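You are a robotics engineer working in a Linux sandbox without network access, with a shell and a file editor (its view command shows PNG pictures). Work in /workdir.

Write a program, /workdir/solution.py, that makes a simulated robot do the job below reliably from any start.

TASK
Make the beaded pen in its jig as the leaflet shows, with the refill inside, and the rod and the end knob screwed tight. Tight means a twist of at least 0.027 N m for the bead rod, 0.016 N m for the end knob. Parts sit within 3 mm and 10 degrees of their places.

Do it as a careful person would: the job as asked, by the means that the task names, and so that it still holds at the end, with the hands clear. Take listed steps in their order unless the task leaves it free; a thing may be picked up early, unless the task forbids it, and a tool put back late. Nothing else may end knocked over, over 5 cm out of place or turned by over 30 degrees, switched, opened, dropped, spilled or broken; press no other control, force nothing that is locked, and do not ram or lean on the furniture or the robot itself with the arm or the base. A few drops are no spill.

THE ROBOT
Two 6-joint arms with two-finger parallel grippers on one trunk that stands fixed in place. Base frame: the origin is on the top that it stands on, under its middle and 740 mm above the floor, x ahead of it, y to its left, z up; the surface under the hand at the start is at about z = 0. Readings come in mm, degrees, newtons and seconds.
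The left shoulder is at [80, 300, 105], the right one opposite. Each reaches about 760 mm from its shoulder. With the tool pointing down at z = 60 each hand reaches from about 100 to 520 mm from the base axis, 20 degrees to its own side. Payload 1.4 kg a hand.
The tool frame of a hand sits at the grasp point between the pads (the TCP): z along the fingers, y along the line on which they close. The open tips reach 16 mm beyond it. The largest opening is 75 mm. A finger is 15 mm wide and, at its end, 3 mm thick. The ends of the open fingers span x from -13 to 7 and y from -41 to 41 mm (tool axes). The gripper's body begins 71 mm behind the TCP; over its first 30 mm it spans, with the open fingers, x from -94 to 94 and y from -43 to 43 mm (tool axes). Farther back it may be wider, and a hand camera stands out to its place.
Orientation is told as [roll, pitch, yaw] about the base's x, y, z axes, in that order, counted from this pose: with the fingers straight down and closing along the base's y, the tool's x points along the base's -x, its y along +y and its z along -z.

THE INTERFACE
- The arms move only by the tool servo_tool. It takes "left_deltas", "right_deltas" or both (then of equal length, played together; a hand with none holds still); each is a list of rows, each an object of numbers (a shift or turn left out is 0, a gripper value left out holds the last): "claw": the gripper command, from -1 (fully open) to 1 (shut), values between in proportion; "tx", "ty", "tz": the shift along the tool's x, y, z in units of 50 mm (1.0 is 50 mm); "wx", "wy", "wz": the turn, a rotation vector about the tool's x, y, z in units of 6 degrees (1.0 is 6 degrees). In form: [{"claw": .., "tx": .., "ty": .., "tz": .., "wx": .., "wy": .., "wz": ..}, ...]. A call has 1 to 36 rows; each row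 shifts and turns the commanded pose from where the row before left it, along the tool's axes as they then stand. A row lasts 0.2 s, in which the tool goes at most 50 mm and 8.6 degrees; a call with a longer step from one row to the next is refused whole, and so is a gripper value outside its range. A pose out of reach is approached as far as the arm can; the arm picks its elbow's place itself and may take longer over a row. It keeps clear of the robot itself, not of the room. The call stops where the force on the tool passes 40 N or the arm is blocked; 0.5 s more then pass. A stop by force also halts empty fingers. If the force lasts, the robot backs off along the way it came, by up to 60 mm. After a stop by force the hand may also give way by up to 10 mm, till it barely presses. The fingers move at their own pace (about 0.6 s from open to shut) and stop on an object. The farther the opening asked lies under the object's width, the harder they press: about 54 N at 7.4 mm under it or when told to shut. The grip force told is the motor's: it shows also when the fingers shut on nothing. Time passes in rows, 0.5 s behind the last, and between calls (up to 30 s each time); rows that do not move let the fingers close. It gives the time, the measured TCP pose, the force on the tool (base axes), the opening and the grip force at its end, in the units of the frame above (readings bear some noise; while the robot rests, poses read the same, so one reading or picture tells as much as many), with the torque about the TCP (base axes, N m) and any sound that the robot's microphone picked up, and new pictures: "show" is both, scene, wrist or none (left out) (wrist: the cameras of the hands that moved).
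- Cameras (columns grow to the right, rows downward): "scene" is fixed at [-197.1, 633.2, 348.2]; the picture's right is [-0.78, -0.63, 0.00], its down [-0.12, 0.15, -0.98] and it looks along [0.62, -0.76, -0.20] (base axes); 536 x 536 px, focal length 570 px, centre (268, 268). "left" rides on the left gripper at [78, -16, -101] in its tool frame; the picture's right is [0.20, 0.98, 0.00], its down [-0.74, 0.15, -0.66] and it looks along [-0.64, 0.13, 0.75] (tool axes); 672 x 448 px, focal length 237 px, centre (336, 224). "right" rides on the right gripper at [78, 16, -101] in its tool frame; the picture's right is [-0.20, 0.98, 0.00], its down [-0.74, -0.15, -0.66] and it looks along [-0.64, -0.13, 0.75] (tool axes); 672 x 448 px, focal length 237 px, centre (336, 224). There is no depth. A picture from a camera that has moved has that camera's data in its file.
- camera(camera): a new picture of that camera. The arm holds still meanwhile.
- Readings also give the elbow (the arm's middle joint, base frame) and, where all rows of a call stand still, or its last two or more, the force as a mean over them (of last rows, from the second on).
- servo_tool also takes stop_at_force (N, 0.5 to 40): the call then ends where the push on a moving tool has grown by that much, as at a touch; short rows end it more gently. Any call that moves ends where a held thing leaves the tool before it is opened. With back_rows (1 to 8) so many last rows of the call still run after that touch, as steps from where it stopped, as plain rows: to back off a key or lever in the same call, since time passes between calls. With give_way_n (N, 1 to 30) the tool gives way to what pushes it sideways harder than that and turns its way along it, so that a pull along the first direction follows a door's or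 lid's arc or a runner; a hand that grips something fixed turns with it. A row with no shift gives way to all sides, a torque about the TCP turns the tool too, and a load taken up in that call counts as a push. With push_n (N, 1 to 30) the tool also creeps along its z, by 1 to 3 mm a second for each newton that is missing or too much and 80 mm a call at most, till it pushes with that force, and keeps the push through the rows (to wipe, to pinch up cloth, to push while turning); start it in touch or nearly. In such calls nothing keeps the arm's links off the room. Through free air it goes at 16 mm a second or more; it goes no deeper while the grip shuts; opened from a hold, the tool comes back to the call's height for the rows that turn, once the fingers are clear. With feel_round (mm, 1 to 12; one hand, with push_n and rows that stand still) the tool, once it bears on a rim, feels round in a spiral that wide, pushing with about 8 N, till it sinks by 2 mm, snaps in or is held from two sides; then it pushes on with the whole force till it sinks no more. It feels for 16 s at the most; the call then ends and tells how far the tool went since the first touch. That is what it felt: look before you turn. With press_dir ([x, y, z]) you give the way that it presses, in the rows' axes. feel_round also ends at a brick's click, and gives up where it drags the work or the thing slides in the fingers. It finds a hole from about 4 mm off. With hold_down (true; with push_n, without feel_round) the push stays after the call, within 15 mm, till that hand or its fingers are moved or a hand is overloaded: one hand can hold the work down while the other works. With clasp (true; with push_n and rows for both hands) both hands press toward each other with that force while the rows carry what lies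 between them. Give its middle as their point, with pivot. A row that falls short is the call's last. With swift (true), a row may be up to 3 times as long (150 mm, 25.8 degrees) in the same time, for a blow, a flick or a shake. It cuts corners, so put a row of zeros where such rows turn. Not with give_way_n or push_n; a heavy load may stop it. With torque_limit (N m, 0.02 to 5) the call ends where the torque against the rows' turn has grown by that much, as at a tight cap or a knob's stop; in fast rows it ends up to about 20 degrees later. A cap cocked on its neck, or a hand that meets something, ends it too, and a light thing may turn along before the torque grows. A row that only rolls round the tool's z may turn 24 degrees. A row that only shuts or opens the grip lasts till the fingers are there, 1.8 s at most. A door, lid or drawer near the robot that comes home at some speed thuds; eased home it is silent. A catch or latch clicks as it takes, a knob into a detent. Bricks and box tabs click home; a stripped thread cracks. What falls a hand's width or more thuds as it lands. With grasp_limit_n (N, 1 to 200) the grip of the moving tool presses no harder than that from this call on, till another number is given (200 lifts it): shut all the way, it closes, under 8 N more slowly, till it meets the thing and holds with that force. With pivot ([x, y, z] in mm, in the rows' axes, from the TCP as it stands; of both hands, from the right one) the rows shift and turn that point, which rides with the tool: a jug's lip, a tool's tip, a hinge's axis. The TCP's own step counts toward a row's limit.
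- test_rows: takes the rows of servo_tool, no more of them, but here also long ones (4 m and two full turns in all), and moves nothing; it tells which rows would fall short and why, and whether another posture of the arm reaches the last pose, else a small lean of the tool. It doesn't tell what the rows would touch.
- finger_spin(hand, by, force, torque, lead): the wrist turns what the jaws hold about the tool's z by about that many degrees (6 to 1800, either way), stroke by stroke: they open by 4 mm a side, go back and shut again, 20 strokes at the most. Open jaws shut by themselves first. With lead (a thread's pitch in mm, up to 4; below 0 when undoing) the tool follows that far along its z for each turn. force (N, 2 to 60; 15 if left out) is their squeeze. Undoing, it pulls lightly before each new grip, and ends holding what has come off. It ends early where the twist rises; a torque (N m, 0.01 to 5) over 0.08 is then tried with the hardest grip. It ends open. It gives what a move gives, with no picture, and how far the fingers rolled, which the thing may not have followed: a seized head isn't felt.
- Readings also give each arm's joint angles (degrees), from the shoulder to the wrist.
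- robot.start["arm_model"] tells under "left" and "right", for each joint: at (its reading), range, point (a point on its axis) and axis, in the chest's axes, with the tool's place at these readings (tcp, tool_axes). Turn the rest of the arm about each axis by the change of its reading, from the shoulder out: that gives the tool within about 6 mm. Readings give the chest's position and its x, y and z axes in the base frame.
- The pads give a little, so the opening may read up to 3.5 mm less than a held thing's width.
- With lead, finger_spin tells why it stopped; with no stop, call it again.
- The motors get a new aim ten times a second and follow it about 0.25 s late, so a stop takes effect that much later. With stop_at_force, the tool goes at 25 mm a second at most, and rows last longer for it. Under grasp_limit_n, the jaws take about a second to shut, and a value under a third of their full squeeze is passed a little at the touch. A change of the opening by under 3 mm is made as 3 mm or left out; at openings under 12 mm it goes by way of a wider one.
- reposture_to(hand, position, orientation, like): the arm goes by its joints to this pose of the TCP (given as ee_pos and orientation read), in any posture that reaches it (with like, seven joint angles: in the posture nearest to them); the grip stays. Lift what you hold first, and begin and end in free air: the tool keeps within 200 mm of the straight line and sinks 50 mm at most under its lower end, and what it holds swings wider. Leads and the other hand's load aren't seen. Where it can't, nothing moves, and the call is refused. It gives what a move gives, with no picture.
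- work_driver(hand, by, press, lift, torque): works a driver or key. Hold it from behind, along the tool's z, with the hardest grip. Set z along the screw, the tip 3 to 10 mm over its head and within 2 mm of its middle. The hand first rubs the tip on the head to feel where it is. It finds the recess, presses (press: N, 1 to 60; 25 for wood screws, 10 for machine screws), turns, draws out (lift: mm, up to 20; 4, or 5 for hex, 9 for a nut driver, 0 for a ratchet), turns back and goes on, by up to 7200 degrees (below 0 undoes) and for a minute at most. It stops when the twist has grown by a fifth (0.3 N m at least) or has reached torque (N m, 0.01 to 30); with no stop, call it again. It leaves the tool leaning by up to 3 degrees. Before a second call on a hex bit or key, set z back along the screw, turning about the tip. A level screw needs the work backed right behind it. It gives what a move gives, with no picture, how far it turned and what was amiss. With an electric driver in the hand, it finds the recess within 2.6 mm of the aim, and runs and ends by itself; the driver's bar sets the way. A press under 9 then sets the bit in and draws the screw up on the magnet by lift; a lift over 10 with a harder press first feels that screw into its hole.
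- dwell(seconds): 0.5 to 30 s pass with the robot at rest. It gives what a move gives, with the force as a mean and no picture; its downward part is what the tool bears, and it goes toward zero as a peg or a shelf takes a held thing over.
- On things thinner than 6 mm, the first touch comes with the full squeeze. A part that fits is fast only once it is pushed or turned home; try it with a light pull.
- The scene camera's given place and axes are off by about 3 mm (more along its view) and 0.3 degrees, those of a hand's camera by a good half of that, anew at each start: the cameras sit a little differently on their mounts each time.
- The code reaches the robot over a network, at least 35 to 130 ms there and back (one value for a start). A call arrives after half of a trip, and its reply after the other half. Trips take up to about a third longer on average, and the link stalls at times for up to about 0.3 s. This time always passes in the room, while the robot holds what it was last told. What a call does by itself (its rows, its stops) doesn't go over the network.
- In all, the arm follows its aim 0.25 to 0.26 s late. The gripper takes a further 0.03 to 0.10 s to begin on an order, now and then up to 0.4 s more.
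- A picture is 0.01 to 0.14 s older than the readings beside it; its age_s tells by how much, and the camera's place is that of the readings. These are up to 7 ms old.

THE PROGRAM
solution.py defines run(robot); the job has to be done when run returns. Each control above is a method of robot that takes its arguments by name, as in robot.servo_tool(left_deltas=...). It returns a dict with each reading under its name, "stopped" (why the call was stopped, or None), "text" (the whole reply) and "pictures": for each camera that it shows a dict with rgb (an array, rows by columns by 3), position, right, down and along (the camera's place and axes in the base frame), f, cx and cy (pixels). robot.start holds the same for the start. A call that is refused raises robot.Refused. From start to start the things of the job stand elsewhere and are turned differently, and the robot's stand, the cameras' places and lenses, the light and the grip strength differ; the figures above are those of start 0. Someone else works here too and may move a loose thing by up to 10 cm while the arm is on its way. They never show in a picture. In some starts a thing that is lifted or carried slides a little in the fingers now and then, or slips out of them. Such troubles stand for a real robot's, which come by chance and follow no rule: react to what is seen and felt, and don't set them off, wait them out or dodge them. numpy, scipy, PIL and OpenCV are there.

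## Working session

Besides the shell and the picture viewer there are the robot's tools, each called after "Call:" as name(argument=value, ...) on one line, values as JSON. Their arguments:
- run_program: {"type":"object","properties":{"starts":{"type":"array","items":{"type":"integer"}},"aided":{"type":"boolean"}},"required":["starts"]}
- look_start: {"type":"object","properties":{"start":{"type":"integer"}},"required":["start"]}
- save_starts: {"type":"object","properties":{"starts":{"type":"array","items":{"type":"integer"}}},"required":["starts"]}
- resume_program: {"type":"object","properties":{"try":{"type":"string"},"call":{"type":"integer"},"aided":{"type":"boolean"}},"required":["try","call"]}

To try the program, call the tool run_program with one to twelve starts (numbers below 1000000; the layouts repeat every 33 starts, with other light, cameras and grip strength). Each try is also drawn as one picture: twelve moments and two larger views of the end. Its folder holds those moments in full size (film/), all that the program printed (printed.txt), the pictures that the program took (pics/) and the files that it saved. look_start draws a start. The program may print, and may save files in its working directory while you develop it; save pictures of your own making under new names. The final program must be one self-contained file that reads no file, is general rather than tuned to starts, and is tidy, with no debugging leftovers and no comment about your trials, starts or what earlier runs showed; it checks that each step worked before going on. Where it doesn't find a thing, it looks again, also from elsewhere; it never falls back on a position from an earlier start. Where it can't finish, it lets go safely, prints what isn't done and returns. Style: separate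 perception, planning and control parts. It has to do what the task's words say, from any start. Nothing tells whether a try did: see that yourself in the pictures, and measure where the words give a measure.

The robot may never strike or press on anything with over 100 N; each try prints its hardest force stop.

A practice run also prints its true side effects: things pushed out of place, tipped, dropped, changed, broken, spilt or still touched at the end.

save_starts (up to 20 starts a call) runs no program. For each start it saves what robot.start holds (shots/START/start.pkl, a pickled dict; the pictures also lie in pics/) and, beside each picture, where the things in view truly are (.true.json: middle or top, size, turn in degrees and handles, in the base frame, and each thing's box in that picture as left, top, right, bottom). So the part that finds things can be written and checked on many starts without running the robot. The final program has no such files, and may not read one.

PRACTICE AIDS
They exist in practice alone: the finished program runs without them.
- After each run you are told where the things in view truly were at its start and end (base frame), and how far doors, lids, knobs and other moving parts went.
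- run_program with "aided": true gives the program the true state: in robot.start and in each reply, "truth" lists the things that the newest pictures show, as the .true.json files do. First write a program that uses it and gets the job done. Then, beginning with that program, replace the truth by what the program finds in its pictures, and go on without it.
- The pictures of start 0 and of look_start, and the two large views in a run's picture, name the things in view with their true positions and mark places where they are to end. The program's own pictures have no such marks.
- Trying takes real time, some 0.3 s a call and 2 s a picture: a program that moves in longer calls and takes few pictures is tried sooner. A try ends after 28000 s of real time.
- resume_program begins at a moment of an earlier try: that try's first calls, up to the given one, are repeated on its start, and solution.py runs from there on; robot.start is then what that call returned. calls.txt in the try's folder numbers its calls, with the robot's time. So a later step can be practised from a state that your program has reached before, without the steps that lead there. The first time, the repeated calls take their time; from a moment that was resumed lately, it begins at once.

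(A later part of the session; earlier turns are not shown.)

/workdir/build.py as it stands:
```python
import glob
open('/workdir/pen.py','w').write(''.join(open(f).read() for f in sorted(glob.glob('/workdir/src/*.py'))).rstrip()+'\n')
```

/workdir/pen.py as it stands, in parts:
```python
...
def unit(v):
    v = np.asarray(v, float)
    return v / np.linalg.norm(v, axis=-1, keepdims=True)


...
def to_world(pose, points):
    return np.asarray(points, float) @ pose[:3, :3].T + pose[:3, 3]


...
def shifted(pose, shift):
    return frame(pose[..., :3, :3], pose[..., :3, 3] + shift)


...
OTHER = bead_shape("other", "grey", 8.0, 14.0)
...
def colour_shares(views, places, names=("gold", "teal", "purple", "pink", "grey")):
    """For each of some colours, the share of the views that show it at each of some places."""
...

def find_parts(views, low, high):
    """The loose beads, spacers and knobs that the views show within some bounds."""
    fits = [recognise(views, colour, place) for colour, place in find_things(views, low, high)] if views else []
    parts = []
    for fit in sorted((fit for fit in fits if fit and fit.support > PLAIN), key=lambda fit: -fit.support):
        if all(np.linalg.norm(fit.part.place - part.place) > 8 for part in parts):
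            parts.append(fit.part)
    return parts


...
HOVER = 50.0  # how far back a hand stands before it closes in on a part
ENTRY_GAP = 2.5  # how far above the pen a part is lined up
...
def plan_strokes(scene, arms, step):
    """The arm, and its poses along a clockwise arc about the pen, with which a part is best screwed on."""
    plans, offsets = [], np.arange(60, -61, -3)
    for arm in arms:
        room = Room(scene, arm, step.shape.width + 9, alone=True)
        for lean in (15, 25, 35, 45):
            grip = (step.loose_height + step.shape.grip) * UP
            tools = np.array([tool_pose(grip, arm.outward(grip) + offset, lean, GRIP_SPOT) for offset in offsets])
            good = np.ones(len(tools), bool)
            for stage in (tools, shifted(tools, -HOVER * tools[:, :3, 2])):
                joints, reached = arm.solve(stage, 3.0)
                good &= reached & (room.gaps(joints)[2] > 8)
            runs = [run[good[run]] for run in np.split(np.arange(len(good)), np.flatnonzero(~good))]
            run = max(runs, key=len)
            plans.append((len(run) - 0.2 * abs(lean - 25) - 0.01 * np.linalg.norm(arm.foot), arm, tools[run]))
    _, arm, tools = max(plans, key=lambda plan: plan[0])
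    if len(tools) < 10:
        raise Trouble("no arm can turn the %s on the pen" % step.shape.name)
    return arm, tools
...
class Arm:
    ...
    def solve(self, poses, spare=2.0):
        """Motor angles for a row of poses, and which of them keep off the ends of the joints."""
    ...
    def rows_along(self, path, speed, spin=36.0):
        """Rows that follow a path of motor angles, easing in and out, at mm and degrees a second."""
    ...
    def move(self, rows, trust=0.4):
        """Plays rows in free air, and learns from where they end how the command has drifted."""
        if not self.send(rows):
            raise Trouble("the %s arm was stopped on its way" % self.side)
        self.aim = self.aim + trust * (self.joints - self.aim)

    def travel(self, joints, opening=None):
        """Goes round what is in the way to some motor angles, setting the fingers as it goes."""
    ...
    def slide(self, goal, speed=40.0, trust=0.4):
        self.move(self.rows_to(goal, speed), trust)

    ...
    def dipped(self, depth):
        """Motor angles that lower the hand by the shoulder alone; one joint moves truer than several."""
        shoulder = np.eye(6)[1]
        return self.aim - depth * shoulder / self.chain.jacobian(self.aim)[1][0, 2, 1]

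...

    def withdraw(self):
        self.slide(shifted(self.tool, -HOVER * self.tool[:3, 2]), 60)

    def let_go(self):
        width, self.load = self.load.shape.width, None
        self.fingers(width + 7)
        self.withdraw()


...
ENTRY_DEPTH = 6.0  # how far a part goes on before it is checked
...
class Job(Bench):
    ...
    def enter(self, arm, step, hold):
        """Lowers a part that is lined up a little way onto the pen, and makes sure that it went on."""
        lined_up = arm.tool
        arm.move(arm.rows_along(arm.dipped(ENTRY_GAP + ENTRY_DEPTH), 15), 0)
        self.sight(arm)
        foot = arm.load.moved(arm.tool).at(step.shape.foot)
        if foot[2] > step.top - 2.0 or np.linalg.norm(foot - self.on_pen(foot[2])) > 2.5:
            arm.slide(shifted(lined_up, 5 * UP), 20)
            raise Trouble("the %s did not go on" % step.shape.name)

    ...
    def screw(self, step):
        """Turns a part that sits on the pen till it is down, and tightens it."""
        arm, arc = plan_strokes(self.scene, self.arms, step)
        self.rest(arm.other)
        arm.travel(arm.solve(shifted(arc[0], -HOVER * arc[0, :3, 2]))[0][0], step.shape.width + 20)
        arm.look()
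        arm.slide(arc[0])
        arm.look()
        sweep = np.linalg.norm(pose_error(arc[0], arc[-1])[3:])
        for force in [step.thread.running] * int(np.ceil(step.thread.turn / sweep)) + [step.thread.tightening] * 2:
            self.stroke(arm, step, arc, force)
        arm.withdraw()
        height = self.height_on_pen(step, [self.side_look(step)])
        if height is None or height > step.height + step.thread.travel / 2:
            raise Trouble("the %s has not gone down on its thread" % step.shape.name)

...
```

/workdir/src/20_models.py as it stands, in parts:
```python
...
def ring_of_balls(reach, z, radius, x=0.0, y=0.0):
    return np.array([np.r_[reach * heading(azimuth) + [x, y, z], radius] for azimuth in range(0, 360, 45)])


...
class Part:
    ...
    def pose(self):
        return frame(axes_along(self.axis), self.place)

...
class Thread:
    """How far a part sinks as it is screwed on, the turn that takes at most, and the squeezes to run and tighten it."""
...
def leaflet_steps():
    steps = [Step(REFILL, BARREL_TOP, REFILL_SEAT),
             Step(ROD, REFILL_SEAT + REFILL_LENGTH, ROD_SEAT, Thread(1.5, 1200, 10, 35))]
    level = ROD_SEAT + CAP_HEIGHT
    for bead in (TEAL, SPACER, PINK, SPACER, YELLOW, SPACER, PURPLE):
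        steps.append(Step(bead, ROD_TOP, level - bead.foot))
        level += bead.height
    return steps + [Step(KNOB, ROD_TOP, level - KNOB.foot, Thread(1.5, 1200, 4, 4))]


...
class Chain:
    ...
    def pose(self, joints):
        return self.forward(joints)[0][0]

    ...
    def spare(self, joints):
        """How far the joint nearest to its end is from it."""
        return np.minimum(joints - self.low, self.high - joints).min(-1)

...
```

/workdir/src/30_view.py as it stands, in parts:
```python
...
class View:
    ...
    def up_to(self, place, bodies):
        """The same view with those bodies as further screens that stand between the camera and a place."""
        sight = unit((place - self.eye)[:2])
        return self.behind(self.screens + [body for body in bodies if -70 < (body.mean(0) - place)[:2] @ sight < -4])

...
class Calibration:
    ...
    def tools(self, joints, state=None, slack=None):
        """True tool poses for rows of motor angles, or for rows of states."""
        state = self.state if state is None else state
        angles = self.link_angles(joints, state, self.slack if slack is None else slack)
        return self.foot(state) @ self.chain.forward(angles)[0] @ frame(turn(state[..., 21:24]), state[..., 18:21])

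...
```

```bash
cd /workdir && cat src/30_view.py && tail -60 runs/027_start1/printed.txt | cut -c1-220; ls runs/027_start1 | head -30
```

```text
# ======================================================================================
# Perception: pictures and the calibration of the arms
# ======================================================================================

class View:
    """One picture with the pose of its camera in the world."""

    def __init__(self, picture, pose, tint=(0, 0)):
        self.rgb = picture["rgb"].astype(np.float32)
        self.tint = tint
        self.focal = picture["f"]
        self.middle = np.array([picture["cx"] - 0.5, picture["cy"] - 0.5])
        self.pose = pose
        self.hidden, self.screens = np.zeros(self.rgb.shape[:2], np.uint8), []
        self.joints = self.slack = self.tool = None
        self.screws = 0

    @property
    def eye(self):
        return self.pose[:3, 3]

    def behind(self, screens):
        """The same view with other convex bodies hiding parts of it."""
        view = copy.copy(self)
        view.hidden, view.screens = np.zeros_like(self.hidden), []
        for corners in screens:
            view.hide(corners)
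        return view

    def up_to(self, place, bodies):
        """The same view with those bodies as further screens that stand between the camera and a place."""
        sight = unit((place - self.eye)[:2])
        return self.behind(self.screens + [body for body in bodies if -70 < (body.mean(0) - place)[:2] @ sight < -4])

    def between_fingers(self, tool):
        """The same view without the screens that lie beyond the middle plane of a hand."""
        side = np.sign(to_local(tool, self.eye)[1])
        return self.behind([corners for corners in self.screens if (side * to_local(tool, corners)[:, 1]).max() > 0])

    def project(self, points):
        local = to_local(self.pose, points)
        return self.middle + self.focal * local[..., :2] / np.maximum(local[..., 2:], 1e-3)

    def depth(self, points):
        return to_local(self.pose, points)[..., 2]

    def ray(self, pixels):
        flat = (np.asarray(pixels, float) - self.middle) / self.focal
        return unit(np.concatenate([flat, np.ones_like(flat[..., :1])], -1) @ self.pose[:3, :3].T)

    def on_level(self, pixel, height):
        ray = self.ray(pixel)
        return self.eye + ray * (height - self.eye[2]) / min(ray[2], -1e-3)

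    def sample(self, pixels, image=None, method=cv2.INTER_CUBIC):
        pixels = np.clip(pixels, -10, 2000).astype(np.float32)
        grid = pixels.reshape(-1, pixels.shape[-2], 2)
        values = cv2.remap(self.rgb if image is None else image, grid, None, method, borderMode=cv2.BORDER_REPLICATE)
        return values.reshape(pixels.shape[:-1] + values.shape[2:])

    def open_at(self, pixels, border=2):
        """Which pixels lie in the picture and are not behind a hand."""
        height, width = self.hidden.shape
        inside = ((pixels >= border) & (pixels <= np.array([width, height]) - 1 - border)).all(-1)
        index = np.clip(np.round(pixels), 0, [width - 1, height - 1]).astype(int)
        return inside & (self.hidden[index[..., 1], index[..., 0]] == 0)

    def sees(self, points, border=2):
        return self.open_at(self.project(points), border) & (self.depth(points) > 20)

    def hide(self, corners, margin=2):
        """Marks the picture of a convex body as hidden."""
        self.screens.append(corners)
        if self.depth(corners).min() > 5:
            hull = cv2.convexHull(np.round(np.clip(self.project(corners), -5000, 5000)).astype(np.int32))
            cv2.fillConvexPoly(self.hidden, hull, 1)
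            cv2.polylines(self.hidden, [hull], True, 1, 2 * margin - 1)


COLOURS = {  # redness and yellowness, counted from those of the table
    "table": [(0, 0)], "wood": [(-0.06, 0.36)], "grey": [(-0.24, 0.03)], "teal": [(-1.0, 0.03)],
    "gold": [(-0.06, 1.07), (0.0, 0.8), (0.25, 1.05), (0.35, 0.75)], "purple": [(0.12, -0.6)],
    "pink": [(0.3, -0.23)], "blue": [(-0.6, -0.6)]}
COLOUR_NAMES = np.array([name for name, shades in COLOURS.items() for _ in shades])
COLOUR_SHADES = np.array([shade for shades in COLOURS.values() for shade in shades], np.float32)


def chroma(rgb):
    """Redness and yellowness, as logarithms that do not depend on brightness."""
    return -np.diff(np.log(np.maximum(rgb, 0) + 8), axis=-1)


def table_tint(picture):
    """The chroma of the table, which fills most of the first picture above the fingers."""
    shades = chroma(cv2.GaussianBlur(picture["rgb"].astype(np.float32), (0, 0), 1.0))[:170].reshape(-1, 2)
    return np.median(shades[(shades[:, 0] > 0.15) & (shades[:, 1] < 0.2)], 0)


def colour_distances(view, rgb):
    return np.linalg.norm((chroma(rgb) - view.tint)[..., None, :] - COLOUR_SHADES, axis=-1)


def colour_names(view, rgb):
    return COLOUR_NAMES[colour_distances(view, rgb).argmin(-1)]


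def wood_map(view):
    """From 1 on the boards to -1 on the table, and 0 behind the hand."""
    redness, yellowness = np.moveaxis(chroma(cv2.GaussianBlur(view.rgb, (0, 0), 1.0)) - view.tint, -1, 0)
    wood = np.clip((yellowness - 0.15) / 0.1, -1, 1)
    table = (np.abs(yellowness) < 0.15) & (np.abs(redness) < 0.15)
    return (np.where((wood > 0) | table, wood, -0.3) * (view.hidden == 0)).astype(np.float32)


ON_BOARDS = np.vstack([board_rim(-5, BOARD_TOP, 8), board_rim(-18, BOARD_TOP, 4)])
BESIDE_BOARDS = np.vstack([board_rim(7, 2, 8), board_rim(20, 0, 4)])


def best_board_match(view, poses, cost=0.0):
    """The camera pose, of those given, from which the boards would look most as they do."""
    wood = wood_map(view)
    points = np.vstack([ON_BOARDS, BESIDE_BOARDS])
    local = (points - poses[:, None, :3, 3]) @ poses[:, :3, :3]
    pixels = view.middle + view.focal * local[..., :2] / np.maximum(local[..., 2:], 1e-3)
    value = view.sample(pixels, wood, cv2.INTER_NEAREST) * view.open_at(pixels)
    on, beside = value[:, :len(ON_BOARDS)], value[:, len(ON_BOARDS):]
    score = np.minimum(on, 2 * on).sum(1) + np.minimum(-0.3 * beside, -2 * beside).sum(1) - cost
    return int(score.argmax())


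def find_station(view):
    """The rough pose of the station in the frame in which the view's pose is given."""
    best = np.array([320.0, 0.0, 0.0])
    for runs in ((np.arange(-140, 141, 14), np.arange(-280, 281, 14), np.arange(-18, 19, 6)),
                 (np.arange(-15, 16, 3), np.arange(-15, 16, 3), np.arange(-6, 6.1, 1.5))):
        trials = best + grid_of(*runs)
        stations = frame(turn(trials[:, 2:] * UP), trials * [1, 1, 0])
        index = best_board_match(view, np.linalg.inv(stations) @ view.pose, 0.5 * np.abs(trials[:, 2]))
        best = trials[index]
    return stations[index]


def peak_offset(before, at, after):
    """Where a parabola through three neighbouring samples has its top."""
    return np.clip((before - after) / np.minimum(2 * (before - 2 * at + after), -1e-9), -0.5, 0.5)


def find_screws(view, reach):
    """Indices and pixels of the screws found within reach of where the view expects them."""
    step = 0.5
    ring = np.hypot(*np.meshgrid(*[np.arange(-6, 6.1, step)] * 2))
    disc = (ring < 6.1).astype(np.float32)
    pattern = np.clip((ring - 3.5) / 1.5 + 0.5, 0, 1).astype(np.float32)
    pattern = (pattern - (pattern * disc).sum() / disc.sum()) * disc
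    pattern /= np.linalg.norm(pattern)
    run = np.arange(-reach - 6, reach + 6.1, step)
    patch = np.stack([*np.meshgrid(run, run), np.zeros((len(run), len(run)))], -1)
    found, pixels = [], []
    for index, screw in enumerate(SCREWS):
        sight = view.eye - screw
        if sight[2] < 0.25 * np.linalg.norm(sight) or not view.sees(screw + box_corners([-4, -4, 0], [4, 4, 0])).all():
            continue
        colours = view.sample(view.project(screw + patch))
        tint = colours[..., :2].mean(-1) - colours[..., 2]
        mean = cv2.matchTemplate(tint, disc, cv2.TM_CCORR) / disc.sum()
        spread = cv2.matchTemplate(tint * tint, disc, cv2.TM_CCORR) - disc.sum() * mean ** 2
        match = cv2.matchTemplate(tint, pattern, cv2.TM_CCORR) / np.sqrt(np.maximum(spread, 1) + 9 * disc.sum())
        match[mean < 0.45 * np.percentile(tint, 90)] = 0
        row, column = np.unravel_index(match.argmax(), match.shape)
        if match[row, column] > 0.7 and 0 < min(row, column) and max(row, column) < len(match) - 1:
            spot = np.array([column + peak_offset(*match[row, column - 1:column + 2]),
                             row + peak_offset(*match[row - 1:row + 2, column])]) * step - reach
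            found.append(index)
            pixels.append(view.project(screw + np.r_[spot, 0]))
    return np.array(found, int), np.array(pixels).reshape(-1, 2)


def find_fingertip(view, across):
    """The end of a finger on the plane of its front face; the view's pose is in the tool frame."""
    step = 0.2
    y, z = np.meshgrid(np.arange(across - 7, across + 7, step), np.arange(24, 0, -step))
    grey = view.sample(view.project(np.stack([np.full_like(y, 7.0), y, z], -1)))[..., 0]
    behind, finger = np.median(grey[:20]), np.percentile(grey[-30:], 15)
    if grey[:20].std() > 0.1 * behind or finger > 0.7 * behind:
        return None
    _, labels, stats, _ = cv2.connectedComponentsWithStats((grey < (behind + finger) / 2).astype(np.uint8))
    mask = labels == 1 + stats[1:, cv2.CC_STAT_AREA].argmax()
    width = mask.sum(1) * step
    row = int(np.argmax(width >= 1.2))
    if not 10 < row < len(width) - 16 or not 2.0 < width[row + 15] < 7.0:
        return None
    end = z[row, 0] + step * (width[row] - 1.2) / (width[row] - width[row - 1])
    return np.array([7.0, y[row + 2:row + 8][mask[row + 2:row + 8]].mean(), end])


def camera_on_tool(picture, tool, opening):
    """The camera's pose in the tool frame as told, and as the two fingertips show it (or None)."""
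    axes = nearest_rotation(np.column_stack([picture["right"], picture["down"], picture["along"]]))
    told = np.linalg.inv(tool) @ frame(axes, picture["position"])
    view = View(picture, told)
    tips = [find_fingertip(view, side * (opening / 2 + 0.5)) for side in (-1, 1)]
    if tips[0] is None or tips[1] is None:
        return told, None
    scale = (opening + 2 * FINGER_APEX[1]) / (tips[1][1] - tips[0][1])
    eye = FINGER_APEX * [1, 0, 1] - scale * (np.mean(tips, 0) - view.eye)
    return told, frame(told[:3, :3], eye) if np.linalg.norm(eye - view.eye) < 8 else None


class Calibration:
    """A Kalman filter for where a hand truly is, given the angles of its motors.

    Its state holds the shift and turn of the arm's foot, an offset and a gain for each joint,
    a shift and turn of the tool, and a passing error for each joint that fades as the arm moves.
    """
    PRIOR = np.r_[0, 0, -5, 0, -1.1, 0, np.zeros(24)]
    SPREAD = np.r_[20, 20, 5, 0.5, 0.5, 3, 1.5, 1.5, 1.5, 1.5, 2, 3, 0.3, 0.4, 0.4, 0.6, 0.6, 0.3,
                   2, 1, 2.5, 0.3, 0.3, 0.3, [0.07] * 6]
    USUAL_JOINTS = np.array([35, 10, 85, 65, 90, 0])
    BACKLASH = np.array([0.12, 0, 0, 0, 0.04, 0.04])

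    def __init__(self, kinematics):
        self.chain = kinematics
        self.placement = np.eye(4)
        self.mount = None
        self.joints, self.slack = kinematics.zero.copy(), np.zeros(6)
        self.reset()

    def reset(self):
        self.state, self.covariance = self.PRIOR.copy(), np.diag(self.SPREAD ** 2)
        self.seen_at = None

    def follow(self, joints):
        self.slack = np.clip(self.slack - (joints - self.joints), -self.BACKLASH, self.BACKLASH)
        self.joints = joints

    def foot(self, state):
        pivot = self.chain.points[0] * [1, 1, 0]
        rotation = turn(state[..., 3:6])
        return self.placement @ frame(rotation, state[..., :3] + pivot - rotation @ pivot)

    def link_angles(self, joints, state, slack):
        gain = state[..., 12:18] * np.radians(joints - self.USUAL_JOINTS)
        return joints + state[..., 6:12] + gain + state[..., 24:30] + slack

    def tools(self, joints, state=None, slack=None):
        """True tool poses for rows of motor angles, or for rows of states."""
        state = self.state if state is None else state
        angles = self.link_angles(joints, state, self.slack if slack is None else slack)
        return self.foot(state) @ self.chain.forward(angles)[0] @ frame(turn(state[..., 21:24]), state[..., 18:21])

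    def skeleton(self, joints):
        """The true places of the joints for rows of motor angles."""
        return to_world(self.foot(self.state), self.chain.forward(self.link_angles(joints, self.state, self.slack))[1])

    def motors(self, goals, guess):
        """Motor angles that bring the tool to true poses, and which poses can be reached."""
        tip = frame(turn(self.state[21:24]), self.state[18:21])
        angles, reached = self.chain.inverse(np.linalg.inv(self.foot(self.state)) @ goals @ np.linalg.inv(tip), guess)
        joints = angles.copy()
        for _ in range(3):
            joints += angles - self.link_angles(joints, self.state, self.slack)
        return joints, reached

    def age(self, joints):
        if self.seen_at is not None:
            travel = np.abs(joints - self.seen_at).max()
            keep = np.r_[np.ones(24), np.full(6, np.exp(-travel / 25))]
            fresh = self.SPREAD ** 2 * (1 - keep ** 2)
            fresh[24:] += np.array([0.04, 0.015, 0.015, 0.015, 0.02, 0.02]) ** 2 * min(travel / 0.5, 1)
            self.state = self.state * keep
            self.covariance = self.covariance * np.outer(keep, keep) + np.diag(fresh)
        self.seen_at = joints

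    def linearise(self, view, points, state):
        """Where a view should show some points, and how that changes with the state."""
        states = state + np.vstack([np.zeros(30), 0.01 * np.eye(30)])
        cameras = self.tools(view.joints, states, view.slack) @ self.mount
        local = (points - cameras[:, None, :3, 3]) @ cameras[:, :3, :3]
        pixels = (view.middle + view.focal * local[..., :2] / local[..., 2:]).reshape(31, -1)
        return pixels[0], (pixels[1:] - pixels[0]).T / 0.01

    def absorb(self, view, reach, about=None):
        """The state and covariance after a search for screws in a view, and how many of them fit."""
        found, pixels = find_screws(view, reach)
        good = np.ones(len(found), bool)
        while good.any():
            state = self.state if about is None else about
            for _ in range(3 if about is None else 1):
                expected, slope = self.linearise(view, SCREWS[found[good]], state)
                surprise = pixels[good].ravel() - expected - slope @ (self.state - state)
                weight = np.linalg.inv(slope @ self.covariance @ slope.T + 0.2 ** 2 * np.eye(len(surprise)))
                gain = self.covariance @ slope.T @ weight
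                state = self.state + gain @ surprise
            misfit = (np.abs(weight @ surprise) / np.sqrt(np.diag(weight))).reshape(-1, 2).max(1)
            if misfit.max() < 4:
                covariance = self.covariance - gain @ slope @ self.covariance
                return state, (covariance + covariance.T) / 2, int(good.sum())
            good[np.flatnonzero(good)[misfit.argmax()]] = False
        return self.state, self.covariance, 0

    def place(self, view, state):
        view.tool = self.tools(view.joints, state, view.slack)[0]
        view.pose = view.tool @ self.mount

    def register(self, view):
        """Learns from the screws in a picture just taken, and sets the picture's pose."""
        self.age(view.joints)
        self.place(view, self.state)
        slope = self.linearise(view, to_world(view.pose, [[-120, -80, 220], [120, -80, 220]]), self.state)[1]
        doubt = np.sqrt(np.diag(slope @ self.covariance @ slope.T).max())
        if doubt > 3:
            swings = grid_of(*[np.arange(-6, 6.1, 1.0)] * 3)
            poses = view.pose @ frame(turn(swings))
            view.pose = poses[best_board_match(view, poses, 0.1 * (swings ** 2).sum(1))]
        for reach in (9, 6, 3) if doubt > 1.5 else (4,):
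            state, covariance, count = self.absorb(view, reach)
            self.place(view, state)
        if count >= (5 if doubt > 8 else 3 if doubt > 3 else 1):
            self.state, self.covariance, view.screws = state, covariance, count
        self.place(view, self.state)

    def rework(self, views):
        """Goes through the views again, knowing roughly where each was taken, and sets their poses."""
        about = np.r_[self.state[:24], np.zeros(6)]
        self.reset()
        for learning in (True, False):
            learnt = self.state, self.covariance, self.seen_at
            for view in views:
                self.age(view.joints)
                self.place(view, about)
                self.state, self.covariance, view.screws = self.absorb(view, 6, about if learning else None)
                self.place(view, self.state)
        self.state, self.covariance, self.seen_at = learnt


def find_base(calibrations):
    """The pose of the robot's base frame, from where the two hands stood at first, as read and in truth."""
    read = np.array([calibration.chain.tool[:3, 3] for calibration in calibrations])
    true = np.array([calibration.tools(calibration.chain.zero)[0, :3, 3] for calibration in calibrations])
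    rotation = turn(wrap(azimuth_of(true[0] - true[1]) - azimuth_of(read[0] - read[1])) * UP)
    return frame(rotation, (true.mean(0) - rotation @ read.mean(0)) * [1, 1, 0])


   [387] note ['purple [-97.2 122.2   7.2]']
[387] PICK purple [-97.2 122.2   7.2] left 9.7 lean 25 open 28
   settle x0 [0.47 0.4  0.12]
   grip 15.0 13N [ 1.72 -0.15 10.82]
   [401] sight inhand [ 0.4  -0.01 -0.58] 0.0deg foot [  1.82   1.37 187.97] off [0.25 4.7 ] pen tilt 1.3 
   settle x3 [0.25 0.07 1.25]
   [407] sight inhand [-0.02 -0.02  0.09] 0.0deg foot [  0.37  -3.09 175.24] off [-1.13 -0.17] pen tilt 1.3 
   settle x6 [ 0.74 -0.12  0.27]
   [415] sight inhand [ 0.09 -0.07 -0.08] 0.0deg foot [  0.42  -2.16 176.44] off [-0.99  0.71] pen tilt 1.2 
   [418] sight inhand [ 0.02 -0.05 -0.  ] 0.0deg foot [  1.5   -2.77 167.91] off [ 0.58 -0.23] pen tilt 1.1 
   [423] height -0.45
[423] PICK end kn [144.4  26.8   6.6] right 7.7 lean 25 open 24
   settle x4 [ 0.59  0.77 -0.03]
   grip 11.6 17N [ 0.23  0.28 12.25]
   [441] sight inhand [-0.52 -0.55  1.01] 1.4deg foot [  2.29   1.94 186.5 ] off [1.69 5.31] pen tilt 1.2 
   settle x2 [-0.33  0.    0.88]
   [446] sight inhand [ 0.15  0.08 -0.15] 1.1deg foot [  0.43  -4.02 175.5 ] off [-0.2  -1.15] pen tilt 1.1 
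   settle x3 [-0.13 -0.43  1.11]
   [451] sight inhand [-0.03  0.03  0.11] 0.5deg foot [ -0.14  -2.05 175.32] off [-0.79  0.92] pen tilt 1.2 
   settle x5 [-0.12  0.28  1.13]
   [458] sight inhand [-0.01  0.09  0.03] 0.9deg foot [  0.73  -3.65 175.36] off [ 0.05 -0.5 ] pen tilt 1.2 
   [461] sight inhand [0.17 0.03 0.1 ] 1.3deg foot [  1.75  -0.81 171.53] off [ 0.35 -0.14] pen tilt 0.6 
Trying again, as a place is out of the right arm's reach.
[463] RECOVER
   [467] height 3.88
   [470] height 4.2
[470] SEARCH
   [480] note []
   [506] note ['other  [  44.9 -254.9   24.7]', 'other  [   0.  -210.    24.4]']
   [512] note ['other  [   1.5 -209.6   25.2] t63/49']
   [519] note ['other  [   0.  -210.4   24.1]']
   [528] note []
   [535] note []
   [542] note ['other  [   0.7 -208.8   23.3]', 'other  [  45.  -254.9   24.5]', 'end kn [   7.8 -192.7   12.6] t102/85']
[542] EXAMINE
   [548] note ['other  [   0.2 -210.    24.3]']
[548] SEARCH
   [556] note ['other  [  -0.  -210.    24.5]', 'other  [  44.8 -255.1   24.9]']
   [582] note ['other  [  -0.1 -209.9   24.5]', 'other  [  44.7 -254.8   24.9]']
   [588] note ['other  [   0.8 -209.5   24.4]']
   [595] note ['other  [   0.1 -210.2   24.1]']
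   [604] note []
   [611] note []
   [618] note ['other  [   0.6 -208.9   23.2]', 'other  [  45.  -254.9   24.4]', 'end kn [   8.2 -194.2   12.4] t71/-91']
[618] EXAMINE
   [624] note ['other  [   0.1 -209.9   24.4]']
[624] SEARCH
   [632] note ['other  [   0.1 -209.9   24.2]', 'other  [  45.  -255.    24.6]']
   [658] note ['other  [  -0.  -209.9   24.6]', 'other  [  44.8 -254.9   24.9]']
   [664] note ['other  [  18.  -191.6   14.2]', 'other  [   1.4 -209.    25. ]']
   [671] note ['other  [   0.1 -210.4   24.2]']
   [680] note []
   [687] note []
   [694] note ['other  [   0.6 -209.    23.3]', 'other  [  45.  -254.9   24.4]', 'spacer [   8.8 -192.7   13. ] t97/-155']
   [700] note ['other  [   0.2 -210.1   24.5]']
   [707] note []
   [713] note []
Stopped, as the end knob is nowhere to be seen.
[713] RECOVER
Not done: end knob.
calls.txt
film
film.png
pics
printed.txt
solution.py
state_34.pkl
views
```

View /workdir/start0/pics/000_scene.png

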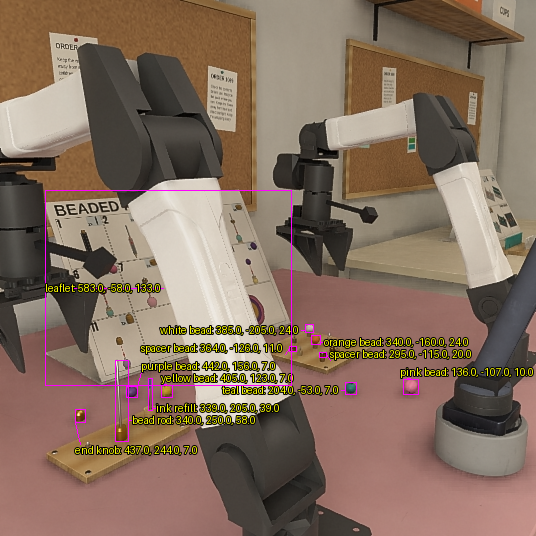

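View /workdir/runs/027_start1/film.png

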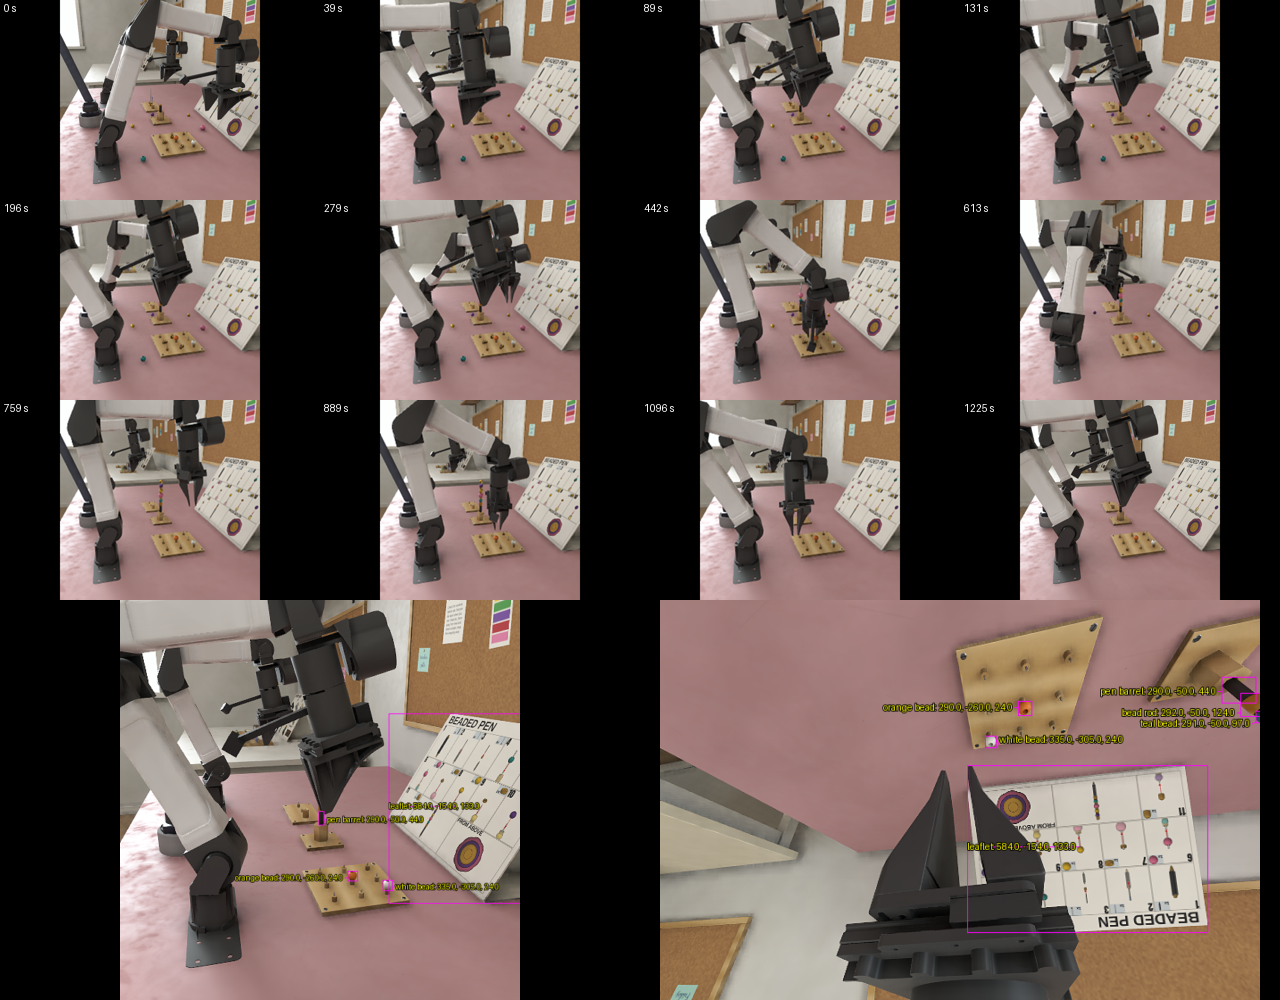

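```bash
cd /workdir && cat tmp/ed.py off.py tmp/p1.py viz.py | head -120; ls runs/027_start1/film; head -80 runs/027_start1/printed.txt | cut -c1-200
```

```text
def sub(path, old, new, count=1):
    path='/workdir/src/'+path if not path.startswith('/') else path
    import glob
    path=glob.glob(path+'*')[0]
    s=open(path).read(); assert s.count(old)>=1,(path,old); open(path,'w').write(s.replace(old,new,count))
def cut(path, start, end, new):
    import glob
    path=glob.glob('/workdir/src/'+path+'*')[0]
    s=open(path).read(); a=s.index(start); b=s.index(end,a) if end else len(s); open(path,'w').write(s[:a]+new+s[b:])
"""offline jobs from saved starts"""
from lab import *
import json
NAMES={'teal bead':TEAL,'purple bead':PURPLE,'pink bead':PINK,'yellow bead':YELLOW,'white bead':OTHER,'orange bead':OTHER,'spacer bead':SPACER,'end knob':KNOB,'bead rod':ROD,'ink refill':REFILL}
class Fake:
    class Refused(Exception): pass
    def __init__(s,st): s.start=st; s.n=0
def truth(s):
    T={}
    for q in (s,s+33,s+66):
      if not os.path.exists(f'/workdir/shots/{q}'): continue
      for c in ['scene','left','right']:
        for o in json.load(open(f'/workdir/shots/{q}/pics/000_{c}.true.json'))['things']:
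            if not any(k[0]==o['name'] and np.linalg.norm(np.subtract(k[1],o['centre']))<4 for k in T): T[(o['name'],tuple(o['centre']))]=o
      break
    return list(T.values())
def offline(s,seed=0):
    rnd=np.random.default_rng(seed+s)
    job=Job(Fake(pickle.load(open(f'/workdir/shots/{s}/start.pkl','rb')))); T=truth(s)
    ref=[o for o in T if o['name']=='bead rod']
    O=np.round((np.array(ref[0]['centre'])*[1,1,0]-[0,200,0])/10)*10 if ref else np.round(np.array([o for o in T if o['name']=='pen barrel'][0]['centre'])*[1,1,0]/10)*10
    job.O=O; job.scene.base=frame(position=-O)
    for a in job.arms:
        a.calibration.placement=frame(position=-O); a.take_in(job.robot.start['pictures'][a.side]); a.joints=a.aim=a.posed(*REST)
    for o in T:
        c=np.array(o['centre'])-O
        if o['name']=='leaflet':
            R=turn([0,0,wrap(o['yaw']+90) if abs(wrap(o['yaw']+90))<40 else wrap(o['yaw']-90) if abs(wrap(o['yaw']-90))<40 else o['yaw']]); job.scene.leaflet=Leaflet(frame(R,c*[1,1,0]-R@[96,0,0]))
        if o['name'] in NAMES:
            sh=NAMES[o['name']]; t=o['tilt'] if o['tilt']>5 else 0
            ax=turn(heading(rnd.uniform(0,360))*t)@UP
            if sh.either_way_up and ax[2]<0: ax=-ax
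            if sh in(ROD,REFILL): p=Part(sh,np.r_[ROD_STAND if sh is ROD else SLEEVE,8.])
            else: p=resting(sh,c,ax,PEG_TOP if c[2]>18.5 else None) if not(sh is SPACER and t) else Part(sh,c,ax)
            job.scene.parts.append(p)
    return job
import sys; sys.path.insert(0,'/workdir')
from off import *
for s in map(int,sys.argv[1:]):
    job=offline(s); sc=job.scene; steps=leaflet_steps(); out=[]; t0=time.time()
    for p in sc.parts:
        if p.shape is SPACER and p.axis[2]<.99:
            peg=PEGS[np.linalg.norm(PEGS-p.place[:2],axis=1).argmin()]; t=angle_between(p.axis,UP); p.axis=unit(np.r_[p.place[:2]-peg,0])*np.sin(np.radians(t))+UP*np.cos(np.radians(t))
    for k,st in enumerate(steps):
        sc.pen=pen_with(steps[:k]); seat=pen_seat(st)
        c=[(plan_pick(sc,job.arms,p,seat),p) for p in sc.parts if p.shape is st.shape]
        if not c: out.append('-'); continue
        g,p=max(c,key=lambda x:x[0].score if x[0] else -99); n=st.shape.name[:4]+('*' if p.axis[2]<.99 else '')
        if g is None:
            r=plan_relay(sc,job.arms,p,seat); out.append('%s RELAY %s'%(n,r and '%s t%.0f'%(r[0].arm.side[0],angle_between(r[1].axis,UP))))
        else:
            h=plan_hold(sc,g.arm,g.load,seat,p); T=presenting(g.load,seat.entry,h.azimuth); a=g.arm
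            q0=a.joints; a.joints=a.solve(shifted(T,9*UP))[0][0]; a.load=g.load; a.opening=st.shape.width
            w=plan_watch(sc,a.other,a,seat.end-seat.entry+h.short*UP); e=None
            if w is not None: r=(a.other.calibration.tools(w)[0]@a.other.calibration.mount)[:3,3]-st.top*UP; e='e%.0f/%.0f'%(90-angle_between(r,UP),np.linalg.norm(r))
            a.joints=q0; a.load=None; a.opening=75
            out.append('%s %s%.0f>%.0f s%.0f %s'%(n,a.side[0],lean_of(g.tool),lean_of(T),h.short,e))
        sc.parts.remove(p)
        if st.thread:
            sc.pen=pen_with(steps[:k+1]); a,T=plan_strokes(sc,job.arms,st); out.append('[%s %d l%.0f]'%(a.side[0],3*len(T)-3,lean_of(T[0])))
    print(s,'%.0fs'%(time.time()-t0),' | '.join(out),flush=True)
import numpy as np, cv2, pickle
from kin import *
def camT(p): 
    U,_,V=np.linalg.svd(np.array([p['right'],p['down'],p['along']]).T); return frame(U@V,p['position'])
def proj(T,p,X):
    c=(np.atleast_2d(X)-T[:3,3])@T[:3,:3]
    return np.c_[p['cx']+p['f']*c[:,0]/c[:,2]-.5,p['cy']+p['f']*c[:,1]/c[:,2]-.5],c[:,2]
def grid(I,n,path='/workdir/tmp/a.png'):
    h=max(i.shape[0] for i in I); w=max(i.shape[1] for i in I)
    M=np.zeros((h*((len(I)+n-1)//n),w*n,3),np.uint8)
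    for k,i in enumerate(I): M[k//n*h:k//n*h+i.shape[0],k%n*w:k%n*w+i.shape[1]]=i
    cv2.imwrite(path,M[...,::-1])
def crop(im,c,r,z,label=None,ry=None):
    ry=ry or r
    M=np.array([[z,0,z*(r-c[0])],[0,z,z*(ry-c[1])]],float)
    o=cv2.warpAffine(im,M,(int(2*r*z),int(2*ry*z)),flags=cv2.INTER_CUBIC)
    if label is not None: cv2.putText(o,str(label),(3,14),0,0.45,(0,255,255),1)
    return o
00_0s.png
01_39s.png
02_89s.png
03_131s.png
04_196s.png
05_279s.png
06_442s.png
07_613s.png
08_759s.png
09_889s.png
10_1096s.png
11_1225s.png
survey [] extra []
state 34
[34] PICK refill [  0. 155.   8.] left 9.0 lean 25 open 15
   settle x2 [ 0.01  0.21 -0.23]
   grip 2.0 14N [25.16 -0.18 60.91]
   [49] sight inhand [-1.61 -0.21  0.78] 1.8deg foot [ 1.45 -1.62 91.74] off [ 1.12 -1.82] pen tilt 0.3 
   settle x2 [ 0.16 -0.01  0.6 ]
   [54] sight inhand [-0.07 -0.11 -0.43] 0.2deg foot [-0.1  -0.16 81.2 ] off [-0.38 -0.28] pen tilt 0.3 
   [57] sight inhand [-0.05  0.02 -0.54] 0.2deg foot [-1.23  1.32 74.39] off [-0.85  0.32] pen tilt 1.3 
   [62] height -0.27
[62] PICK bead r [  0. 200.   8.] left 9.5 lean 25 open 15
   settle x3 [ 0.08 -0.48  0.48]
   grip 2.2 11N [19.18 -0.79 50.53]
   [79] sight inhand [-0.07  0.55 -0.44] 1.3deg foot [ 3.02  0.81 98.33] off [3.16 0.94] pen tilt 0.2 
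   settle x2 [ 0.18  0.06 -1.  ]
   [84] sight inhand [0.09 0.04 0.13] 0.3deg foot [-0.19 -0.13 88.11] off [-0.06  0.1 ] pen tilt 0.2 
   [87] sight inhand [-0.02 -0.03  0.17] 0.1deg foot [-0.5   1.39 79.04] off [-0.39  1.59] pen tilt 0.2 NOPEN
   [92] height 2.26
[92] SCREW
   [152] height -0.24
[152] PICK teal b [-125.7 -281.1    7.1] right 8.9 lean 25 open 28
   [164] right off aim [ 0.52 -0.88 -0.7   0.31 -1.84 -0.08] rows 5 F [-1.4, 0.6, 4.2]
   [165] right off aim [ 0.02 -0.18 -0.96  0.52 -1.78  0.14] rows 8 F [0.6, 0.5, 7.7]
   settle x6 [-1.75 -3.85 -1.36]
   grip 14.3 11N [ 5.71 -0.76 10.71]
   [172] sight inhand [ 1.01  0.31 -1.78] 0.0deg foot [ -2.81  -3.27 187.82] off [-2.66 -2.7 ] pen tilt 0.2 
   settle x3 [0.12 0.2  1.05]
   [178] sight inhand [ 0.1   0.05 -0.1 ] 0.0deg foot [ -0.58  -1.22 175.89] off [-0.28 -0.76] pen tilt 0.2 
   [181] sight inhand [-0.03 -0.05  0.14] 0.0deg foot [  0.22   0.32 167.3 ] off [0.37 0.5 ] pen tilt 0.1 
   [186] height -0.49
[186] PICK spacer [   9.1 -245.8   10.8] right 8.2 lean 25 open 24
   settle x6 [-2.47 -0.08 -1.38]
   grip 10.5 12N [ 6.29 -0.74 14.05]
   [206] sight inhand [-0.39  1.    0.37] 1.9deg foot [  0.32  -1.59 182.8 ] off [-0.66 -3.26] pen tilt 0.7 
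   settle x6 [ 0.19  0.16 -2.61]
   [215] sight inhand [ 0.06 -0.03 -0.01] 0.9deg foot [ -0.28   0.81 178.27] off [-1.23 -1.02] pen tilt 0.8 
   settle x3 [-0.01 -0.16  0.02]
   [220] sight inhand [ 0.04  0.15 -0.18] 0.9deg foot [  0.81   1.77 177.28] off [-0.03 -0.07] pen tilt 0.8 
   [223] sight inhand [-0.   -0.02  0.1 ] 0.6deg foot [  1.4    2.66 167.35] off [0.36 1.02] pen tilt 0.8 
   [228] height 0.04
[228] PICK pink b [ 139.2 -130.    10.2] right 8.6 lean 25 open 33
   settle x3 [-0.05  0.65 -0.03]
   grip 19.6 10N [0.91 0.39 9.46]
   [245] sight inhand [-1.92 -0.66  2.3 ] 0.0deg foot [  2.5    0.72 184.59] off [0.9  0.18] pen tilt 0.6 
   settle x1 [ 0.24  0.25 -0.24]
   [249] sight inhand [ 0.11  0.01 -0.14] 0.0deg foot [  0.74  -0.66 176.57] off [-0.75 -0.87] pen tilt 0.6 
   [252] sight inhand [-0.04  0.1   0.16] 0.0deg foot [  3.19   1.32 167.23] off [0.18 0.21] pen tilt 1.3 
   [257] height -0.08
[257] PICK spacer [  -3.5 -177.9   11.1] right 7.6 lean 40 open 24
   [268] right off aim [-0.01 -0.39 -0.65 -1.12 -1.63 -0.  ] rows 3 F [-0.7, 0.9, 5.3]
   [269] right off aim [-0.03 -0.59 -0.57 -1.64 -2.31  0.37] rows 3 F [2.4, 0.0, 5.5]
   [270] right off aim [-0.2  -0.74 -0.57 -1.85 -2.84 -0.25] rows 3 F [0.5, 2.0, 2.8]
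   settle x6 [-1.83 -1.62 -2.19]
   [271] right off aim [-0.2  -0.52 -0.68 -0.77 -2.73 -0.05] rows 2 F [-0.1, 0.5, 5.5]
   grip 10.9 10N [ 6.21  0.28 13.85]
   [277] sight inhand [-1.14 -0.04  2.36] 2.4deg foot [  1.99   0.74 184.84] off [-1.05 -1.02] pen tilt 1.3 
   settle x4 [-0.23  0.58 -0.  ]
   [284] sight inhand [-0.09  0.1   0.24] 1.5deg foot [  2.37   1.12 176.47] off [-0.56 -0.94] pen tilt 1.4 
   [287] sight inhand [0.   0.4  0.08] 1.1deg foot [  2.55   2.23 167.92] off [-0.09  0.58] pen tilt 1.3 
   [292] height 0.03
[292] PICK yellow [-126.9  -34.9    7.8] right 9.8 lean 25 open 28
   settle x3 [0.29 0.81 0.65]
   grip 15.1 7N [ 0.67  0.38 10.56]
   [309] sight inhand [-1.46 -0.43  1.99] 0.0deg foot [ -2.17   2.88 184.57] off [-5.24  2.86] pen tilt 1.1 
   settle x0 [ 0.27 -0.15  0.51]
   [312] sight inhand [ 0.01 -0.06 -0.09] 0.0deg foot [  2.24  -0.42 176.25] off [-0.76 -0.65] pen tilt 1.1 
   [315] sight inhand [0.05 0.05 0.06] 0.0deg foot [  3.45  -0.21 168.83] off [ 0.23 -0.12] pen tilt 1.3 
   [320] height -0.32
[320] EXAMINE
   [327] note ['spacer [ -35.4 -206.2   10.8]']
[327] RELAY
[327] PICK spacer [ -35.4 -206.2   10.8] right 7.1 lean 5 open 24
   [339] right off aim [ 0.33 -0.71 -0.21  1.62  0.06  0.88] rows 3 F [0.2, 0.1, 5.0]
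   settle x6 [ 1.47 -0.14 -0.89]
   [340] right off aim [ 0.06 -0.42 -0.52  1.83 -0.15  0.29] rows 2 F [-1.1, 0.8, 3.6]
   grip 11.6 7N [ 0.79 -0.24 14.44]
[342] PUT_DOWN
[347] PICK spacer [-120.    20.     2.5] right 9.4 lean 25 open 24
   settle x1 [-0.52 -0.31 -0.34]
   grip 11.1 18N [ 4.1   0.39 14.5 ]
```

```bash
cd /workdir && cp -r src tmp/src_ctx4 && cat > tmp/e1.py <<'EOF'
import sys; sys.path.insert(0,'/workdir/tmp'); from ed import *
sub('20','Thread(1.5, 1200, 4, 4)','Thread(4.0, 1200, 4, 4)')
cut('60','    def withdraw(self):','    def let_go','''    def stand_off(self, pose):
        """The pose from which the hand closes in on another: straight back if the arm can, or else more level."""
        poses = shifted(pose, HOVER * unit([slant * pose[:3, 0] - pose[:3, 2] for slant in (0, 0.3, 0.7, 1.2)]))
        joints, reached = self.solve(poses, 1.5)
        return poses[reached.argmax() if reached.any() else self.chain.spare(joints).argmax()]

    def withdraw(self):
        self.slide(self.stand_off(self.tool), 60)

''')
sub('55','''            good = np.ones(len(tools), bool)
            for stage in (tools, shifted(tools, -HOVER * tools[:, :3, 2])):
''','''            good = np.ones(len(tools), bool)
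            for stage in (tools, [arm.stand_off(tool) for tool in tools]):
''')
sub('70','arm.travel(arm.solve(shifted(arc[0], -HOVER * arc[0, :3, 2]))[0][0], step.shape.width + 20)','arm.travel(arm.solve(arm.stand_off(arc[0]))[0][0], step.shape.width + 20)')
sub('70','''        lined_up = arm.tool
        arm.move(arm.rows_along(arm.dipped(ENTRY_GAP + ENTRY_DEPTH), 15), 0)''','''        lined_up, depth = arm.tool, min(ENTRY_DEPTH, step.top - step.loose_height - step.shape.foot + 1.5)
        arm.move(arm.rows_along(arm.dipped(ENTRY_GAP + depth), 15), 0)''')
sub('70','foot[2] > step.top - 2.0 or','foot[2] > step.top - depth / 3 or')
sub('40','''def find_parts(views''','''def shows_itself(views, part, parts):
    """Whether a part's colour shows at its place, apart from where other parts stand in front of it."""
    bodies = [body for other in parts if other is not part for body in other.bodies()]
    views = [view.up_to(part.place, bodies) for view in views]
    (_, shares), = colour_shares(views, to_world(part.pose, ring_of_balls(4, 0, 0)[None, :, :3]), [part.shape.colour])
    return shares.mean() > 0.3


def find_parts(views''')
sub('40','''            parts.append(fit.part)
    return parts
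''','''            parts.append(fit.part)
    return [part for part in parts if part.shape is OTHER or shows_itself(views, part, parts)]
''')
EOF
python3 tmp/e1.py && python3 build.py && cat tmp/sv.py && ls runs/ && ls runs/027_start1/views | tr '\n' ' '
```

```text
import sys; sys.path.insert(0,'/workdir')
from lab import *
from viz import grid
def held(v):
    if v.load: return v.load.moved(v.tool),v.tool
    if v.other[2]: return v.other[2].moved(v.other[0]),v.other[0]
    return None,None
def show(run,ns,w=16,h=26,res=9,cols=6,fit=True):
    I=[]
    for n in ns:
        v=views(run,'%03d'%int(n))[0]; part,tool=held(v)
        u=v.between_fingers(tool); f=fit_outline([u],part,2.0,0 if part.shape.is_ball else 3,blur=.25)
        marks=v.pen.shape.pieces
        g=fit_outline([v.behind(v.screens+[to_world(f.part.pose,p.points) for p in part.shape.pieces])],v.pen,[.8,.8,.5],1.5,marks,blur=.25)
        print(n,v.side,'screws',v.screws,'jump',v.jump[:3],'sup %.2f pts %d'%(f.support,f.points),f.change,'| pen %.2f %d'%(g.support,g.points),g.change is not None and g.change[3:])
        I.append(rect(u,part.at(part.shape.foot-6),w,h,res,parts=[f.part if fit else part,Part(Shape('m',marks),g.part.place,g.part.axis)],label=str(n)))
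    grid(I,cols)
if __name__=='__main__': show(sys.argv[1],sys.argv[2:])
002_start1
004_start0
005_start0
005_start2
006_start11
006_start13
006_start2
007_start11
008_start11
009_start11
010_start11
011_start11
012_start11
013_start11
014_start11
015_start3
016_start0
016_start20
016_start24
016_start28
016_start35
016_start6
017_start3
018_start3
019_start3
020_start3
021_start3
022_start3
023_start3
024_start1
024_start3
025_start1
026_start1
027_start1
005_l.pkl 007_l.pkl 009_l.pkl 011_l.pkl 013_l.pkl 015_l.pkl 017_l.pkl 021_r.pkl 023_r.pkl 025_r.pkl 027_r.pkl 029_r.pkl 031_r.pkl 033_r.pkl 036_l.pkl 040_l.pkl 044_l.pkl 048_l.pkl 049_r.pkl 053_l.pkl 054_r.pkl 056_l.pkl 057_r.pkl 061_l.pkl 062_r.pkl 065_l.pkl 069_l.pkl 074_l.pkl 078_l.pkl 079_r.pkl 083_l.pkl 084_r.pkl 086_l.pkl 087_r.pkl 091_l.pkl 092_r.pkl 095_l.pkl 097_l.pkl 152_l.pkl 155_r.pkl 159_r.pkl 167_r.pkl 171_r.pkl 172_l.pkl 177_r.pkl 178_l.pkl 180_r.pkl 181_l.pkl 185_l.pkl 186_r.pkl 189_r.pkl 193_r.pkl 201_r.pkl 205_r.pkl 206_l.pkl 214_r.pkl 215_l.pkl 219_r.pkl 220_l.pkl 222_r.pkl 223_l.pkl 227_l.pkl 228_r.pkl 231_r.pkl 235_r.pkl 240_r.pkl 244_r.pkl 245_l.pkl 248_r.pkl 249_l.pkl 251_r.pkl 252_l.pkl 256_l.pkl 257_r.pkl 260_r.pkl 264_r.pkl 272_r.pkl 276_r.pkl 277_l.pkl 283_r.pkl 284_l.pkl 286_r.pkl 287_l.pkl 291_l.pkl 292_r.pkl 295_r.pkl 299_r.pkl 304_r.pkl 308_r.pkl 309_l.pkl 311_r.pkl 312_l.pkl 314_r.pkl 315_l.pkl 319_l.pkl 320_r.pkl 323_r.pkl 325_r.pkl 327_r.pkl 329_r.pkl 333_r.pkl 341_r.pkl 344_r.pkl 349_r.pkl 353_r.pkl 356_r.pkl 360_r.pkl 361_l.pkl 366_r.pkl 367_l.pkl 369_r.pkl 370_l.pkl 374_l.pkl 375_r.pkl 378_l.pkl 380_l.pkl 382_l.pkl 385_r.pkl 387_r.pkl 390_l.pkl 394_l.pkl 396_l.pkl 400_l.pkl 401_r.pkl 406_l.pkl 407_r.pkl 414_l.pkl 415_r.pkl 417_l.pkl 418_r.pkl 422_l.pkl 423_r.pkl 426_r.pkl 430_r.pkl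 436_r.pkl 440_r.pkl 441_l.pkl 445_r.pkl 446_l.pkl 450_r.pkl 451_l.pkl 457_r.pkl 458_l.pkl 460_r.pkl 461_l.pkl 466_l.pkl 467_r.pkl 470_r.pkl 472_r.pkl 474_r.pkl 477_l.pkl 480_r.pkl 483_l.pkl 485_l.pkl 487_l.pkl 489_l.pkl 491_l.pkl 493_l.pkl 496_r.pkl 498_r.pkl 500_r.pkl 502_r.pkl 504_r.pkl 506_r.pkl 508_r.pkl 510_r.pkl 512_r.pkl 514_r.pkl 516_r.pkl 519_l.pkl 522_r.pkl 525_l.pkl 528_r.pkl 531_l.pkl 533_l.pkl 535_l.pkl 538_r.pkl 540_r.pkl 542_r.pkl 544_r.pkl 546_r.pkl 548_r.pkl 550_r.pkl 552_r.pkl 554_r.pkl 556_r.pkl 559_l.pkl 561_l.pkl 563_l.pkl 565_l.pkl 567_l.pkl 569_l.pkl 572_r.pkl 574_r.pkl 576_r.pkl 578_r.pkl 580_r.pkl 582_r.pkl 584_r.pkl 586_r.pkl 588_r.pkl 590_r.pkl 592_r.pkl 595_l.pkl 598_r.pkl 601_l.pkl 604_r.pkl 607_l.pkl 609_l.pkl 611_l.pkl 614_r.pkl 616_r.pkl 618_r.pkl 620_r.pkl 622_r.pkl 624_r.pkl 626_r.pkl 628_r.pkl 630_r.pkl 632_r.pkl 635_l.pkl 637_l.pkl 639_l.pkl 641_l.pkl 643_l.pkl 645_l.pkl 648_r.pkl 650_r.pkl 652_r.pkl 654_r.pkl 656_r.pkl 658_r.pkl 660_r.pkl 662_r.pkl 664_r.pkl 666_r.pkl 668_r.pkl 671_l.pkl 674_r.pkl 677_l.pkl 680_r.pkl 683_l.pkl 685_l.pkl 687_l.pkl 690_r.pkl 692_r.pkl 694_r.pkl 696_r.pkl 698_r.pkl 700_r.pkl 703_l.pkl 705_l.pkl 707_l.pkl 709_l.pkl 711_l.pkl 713_l.pkl 
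```

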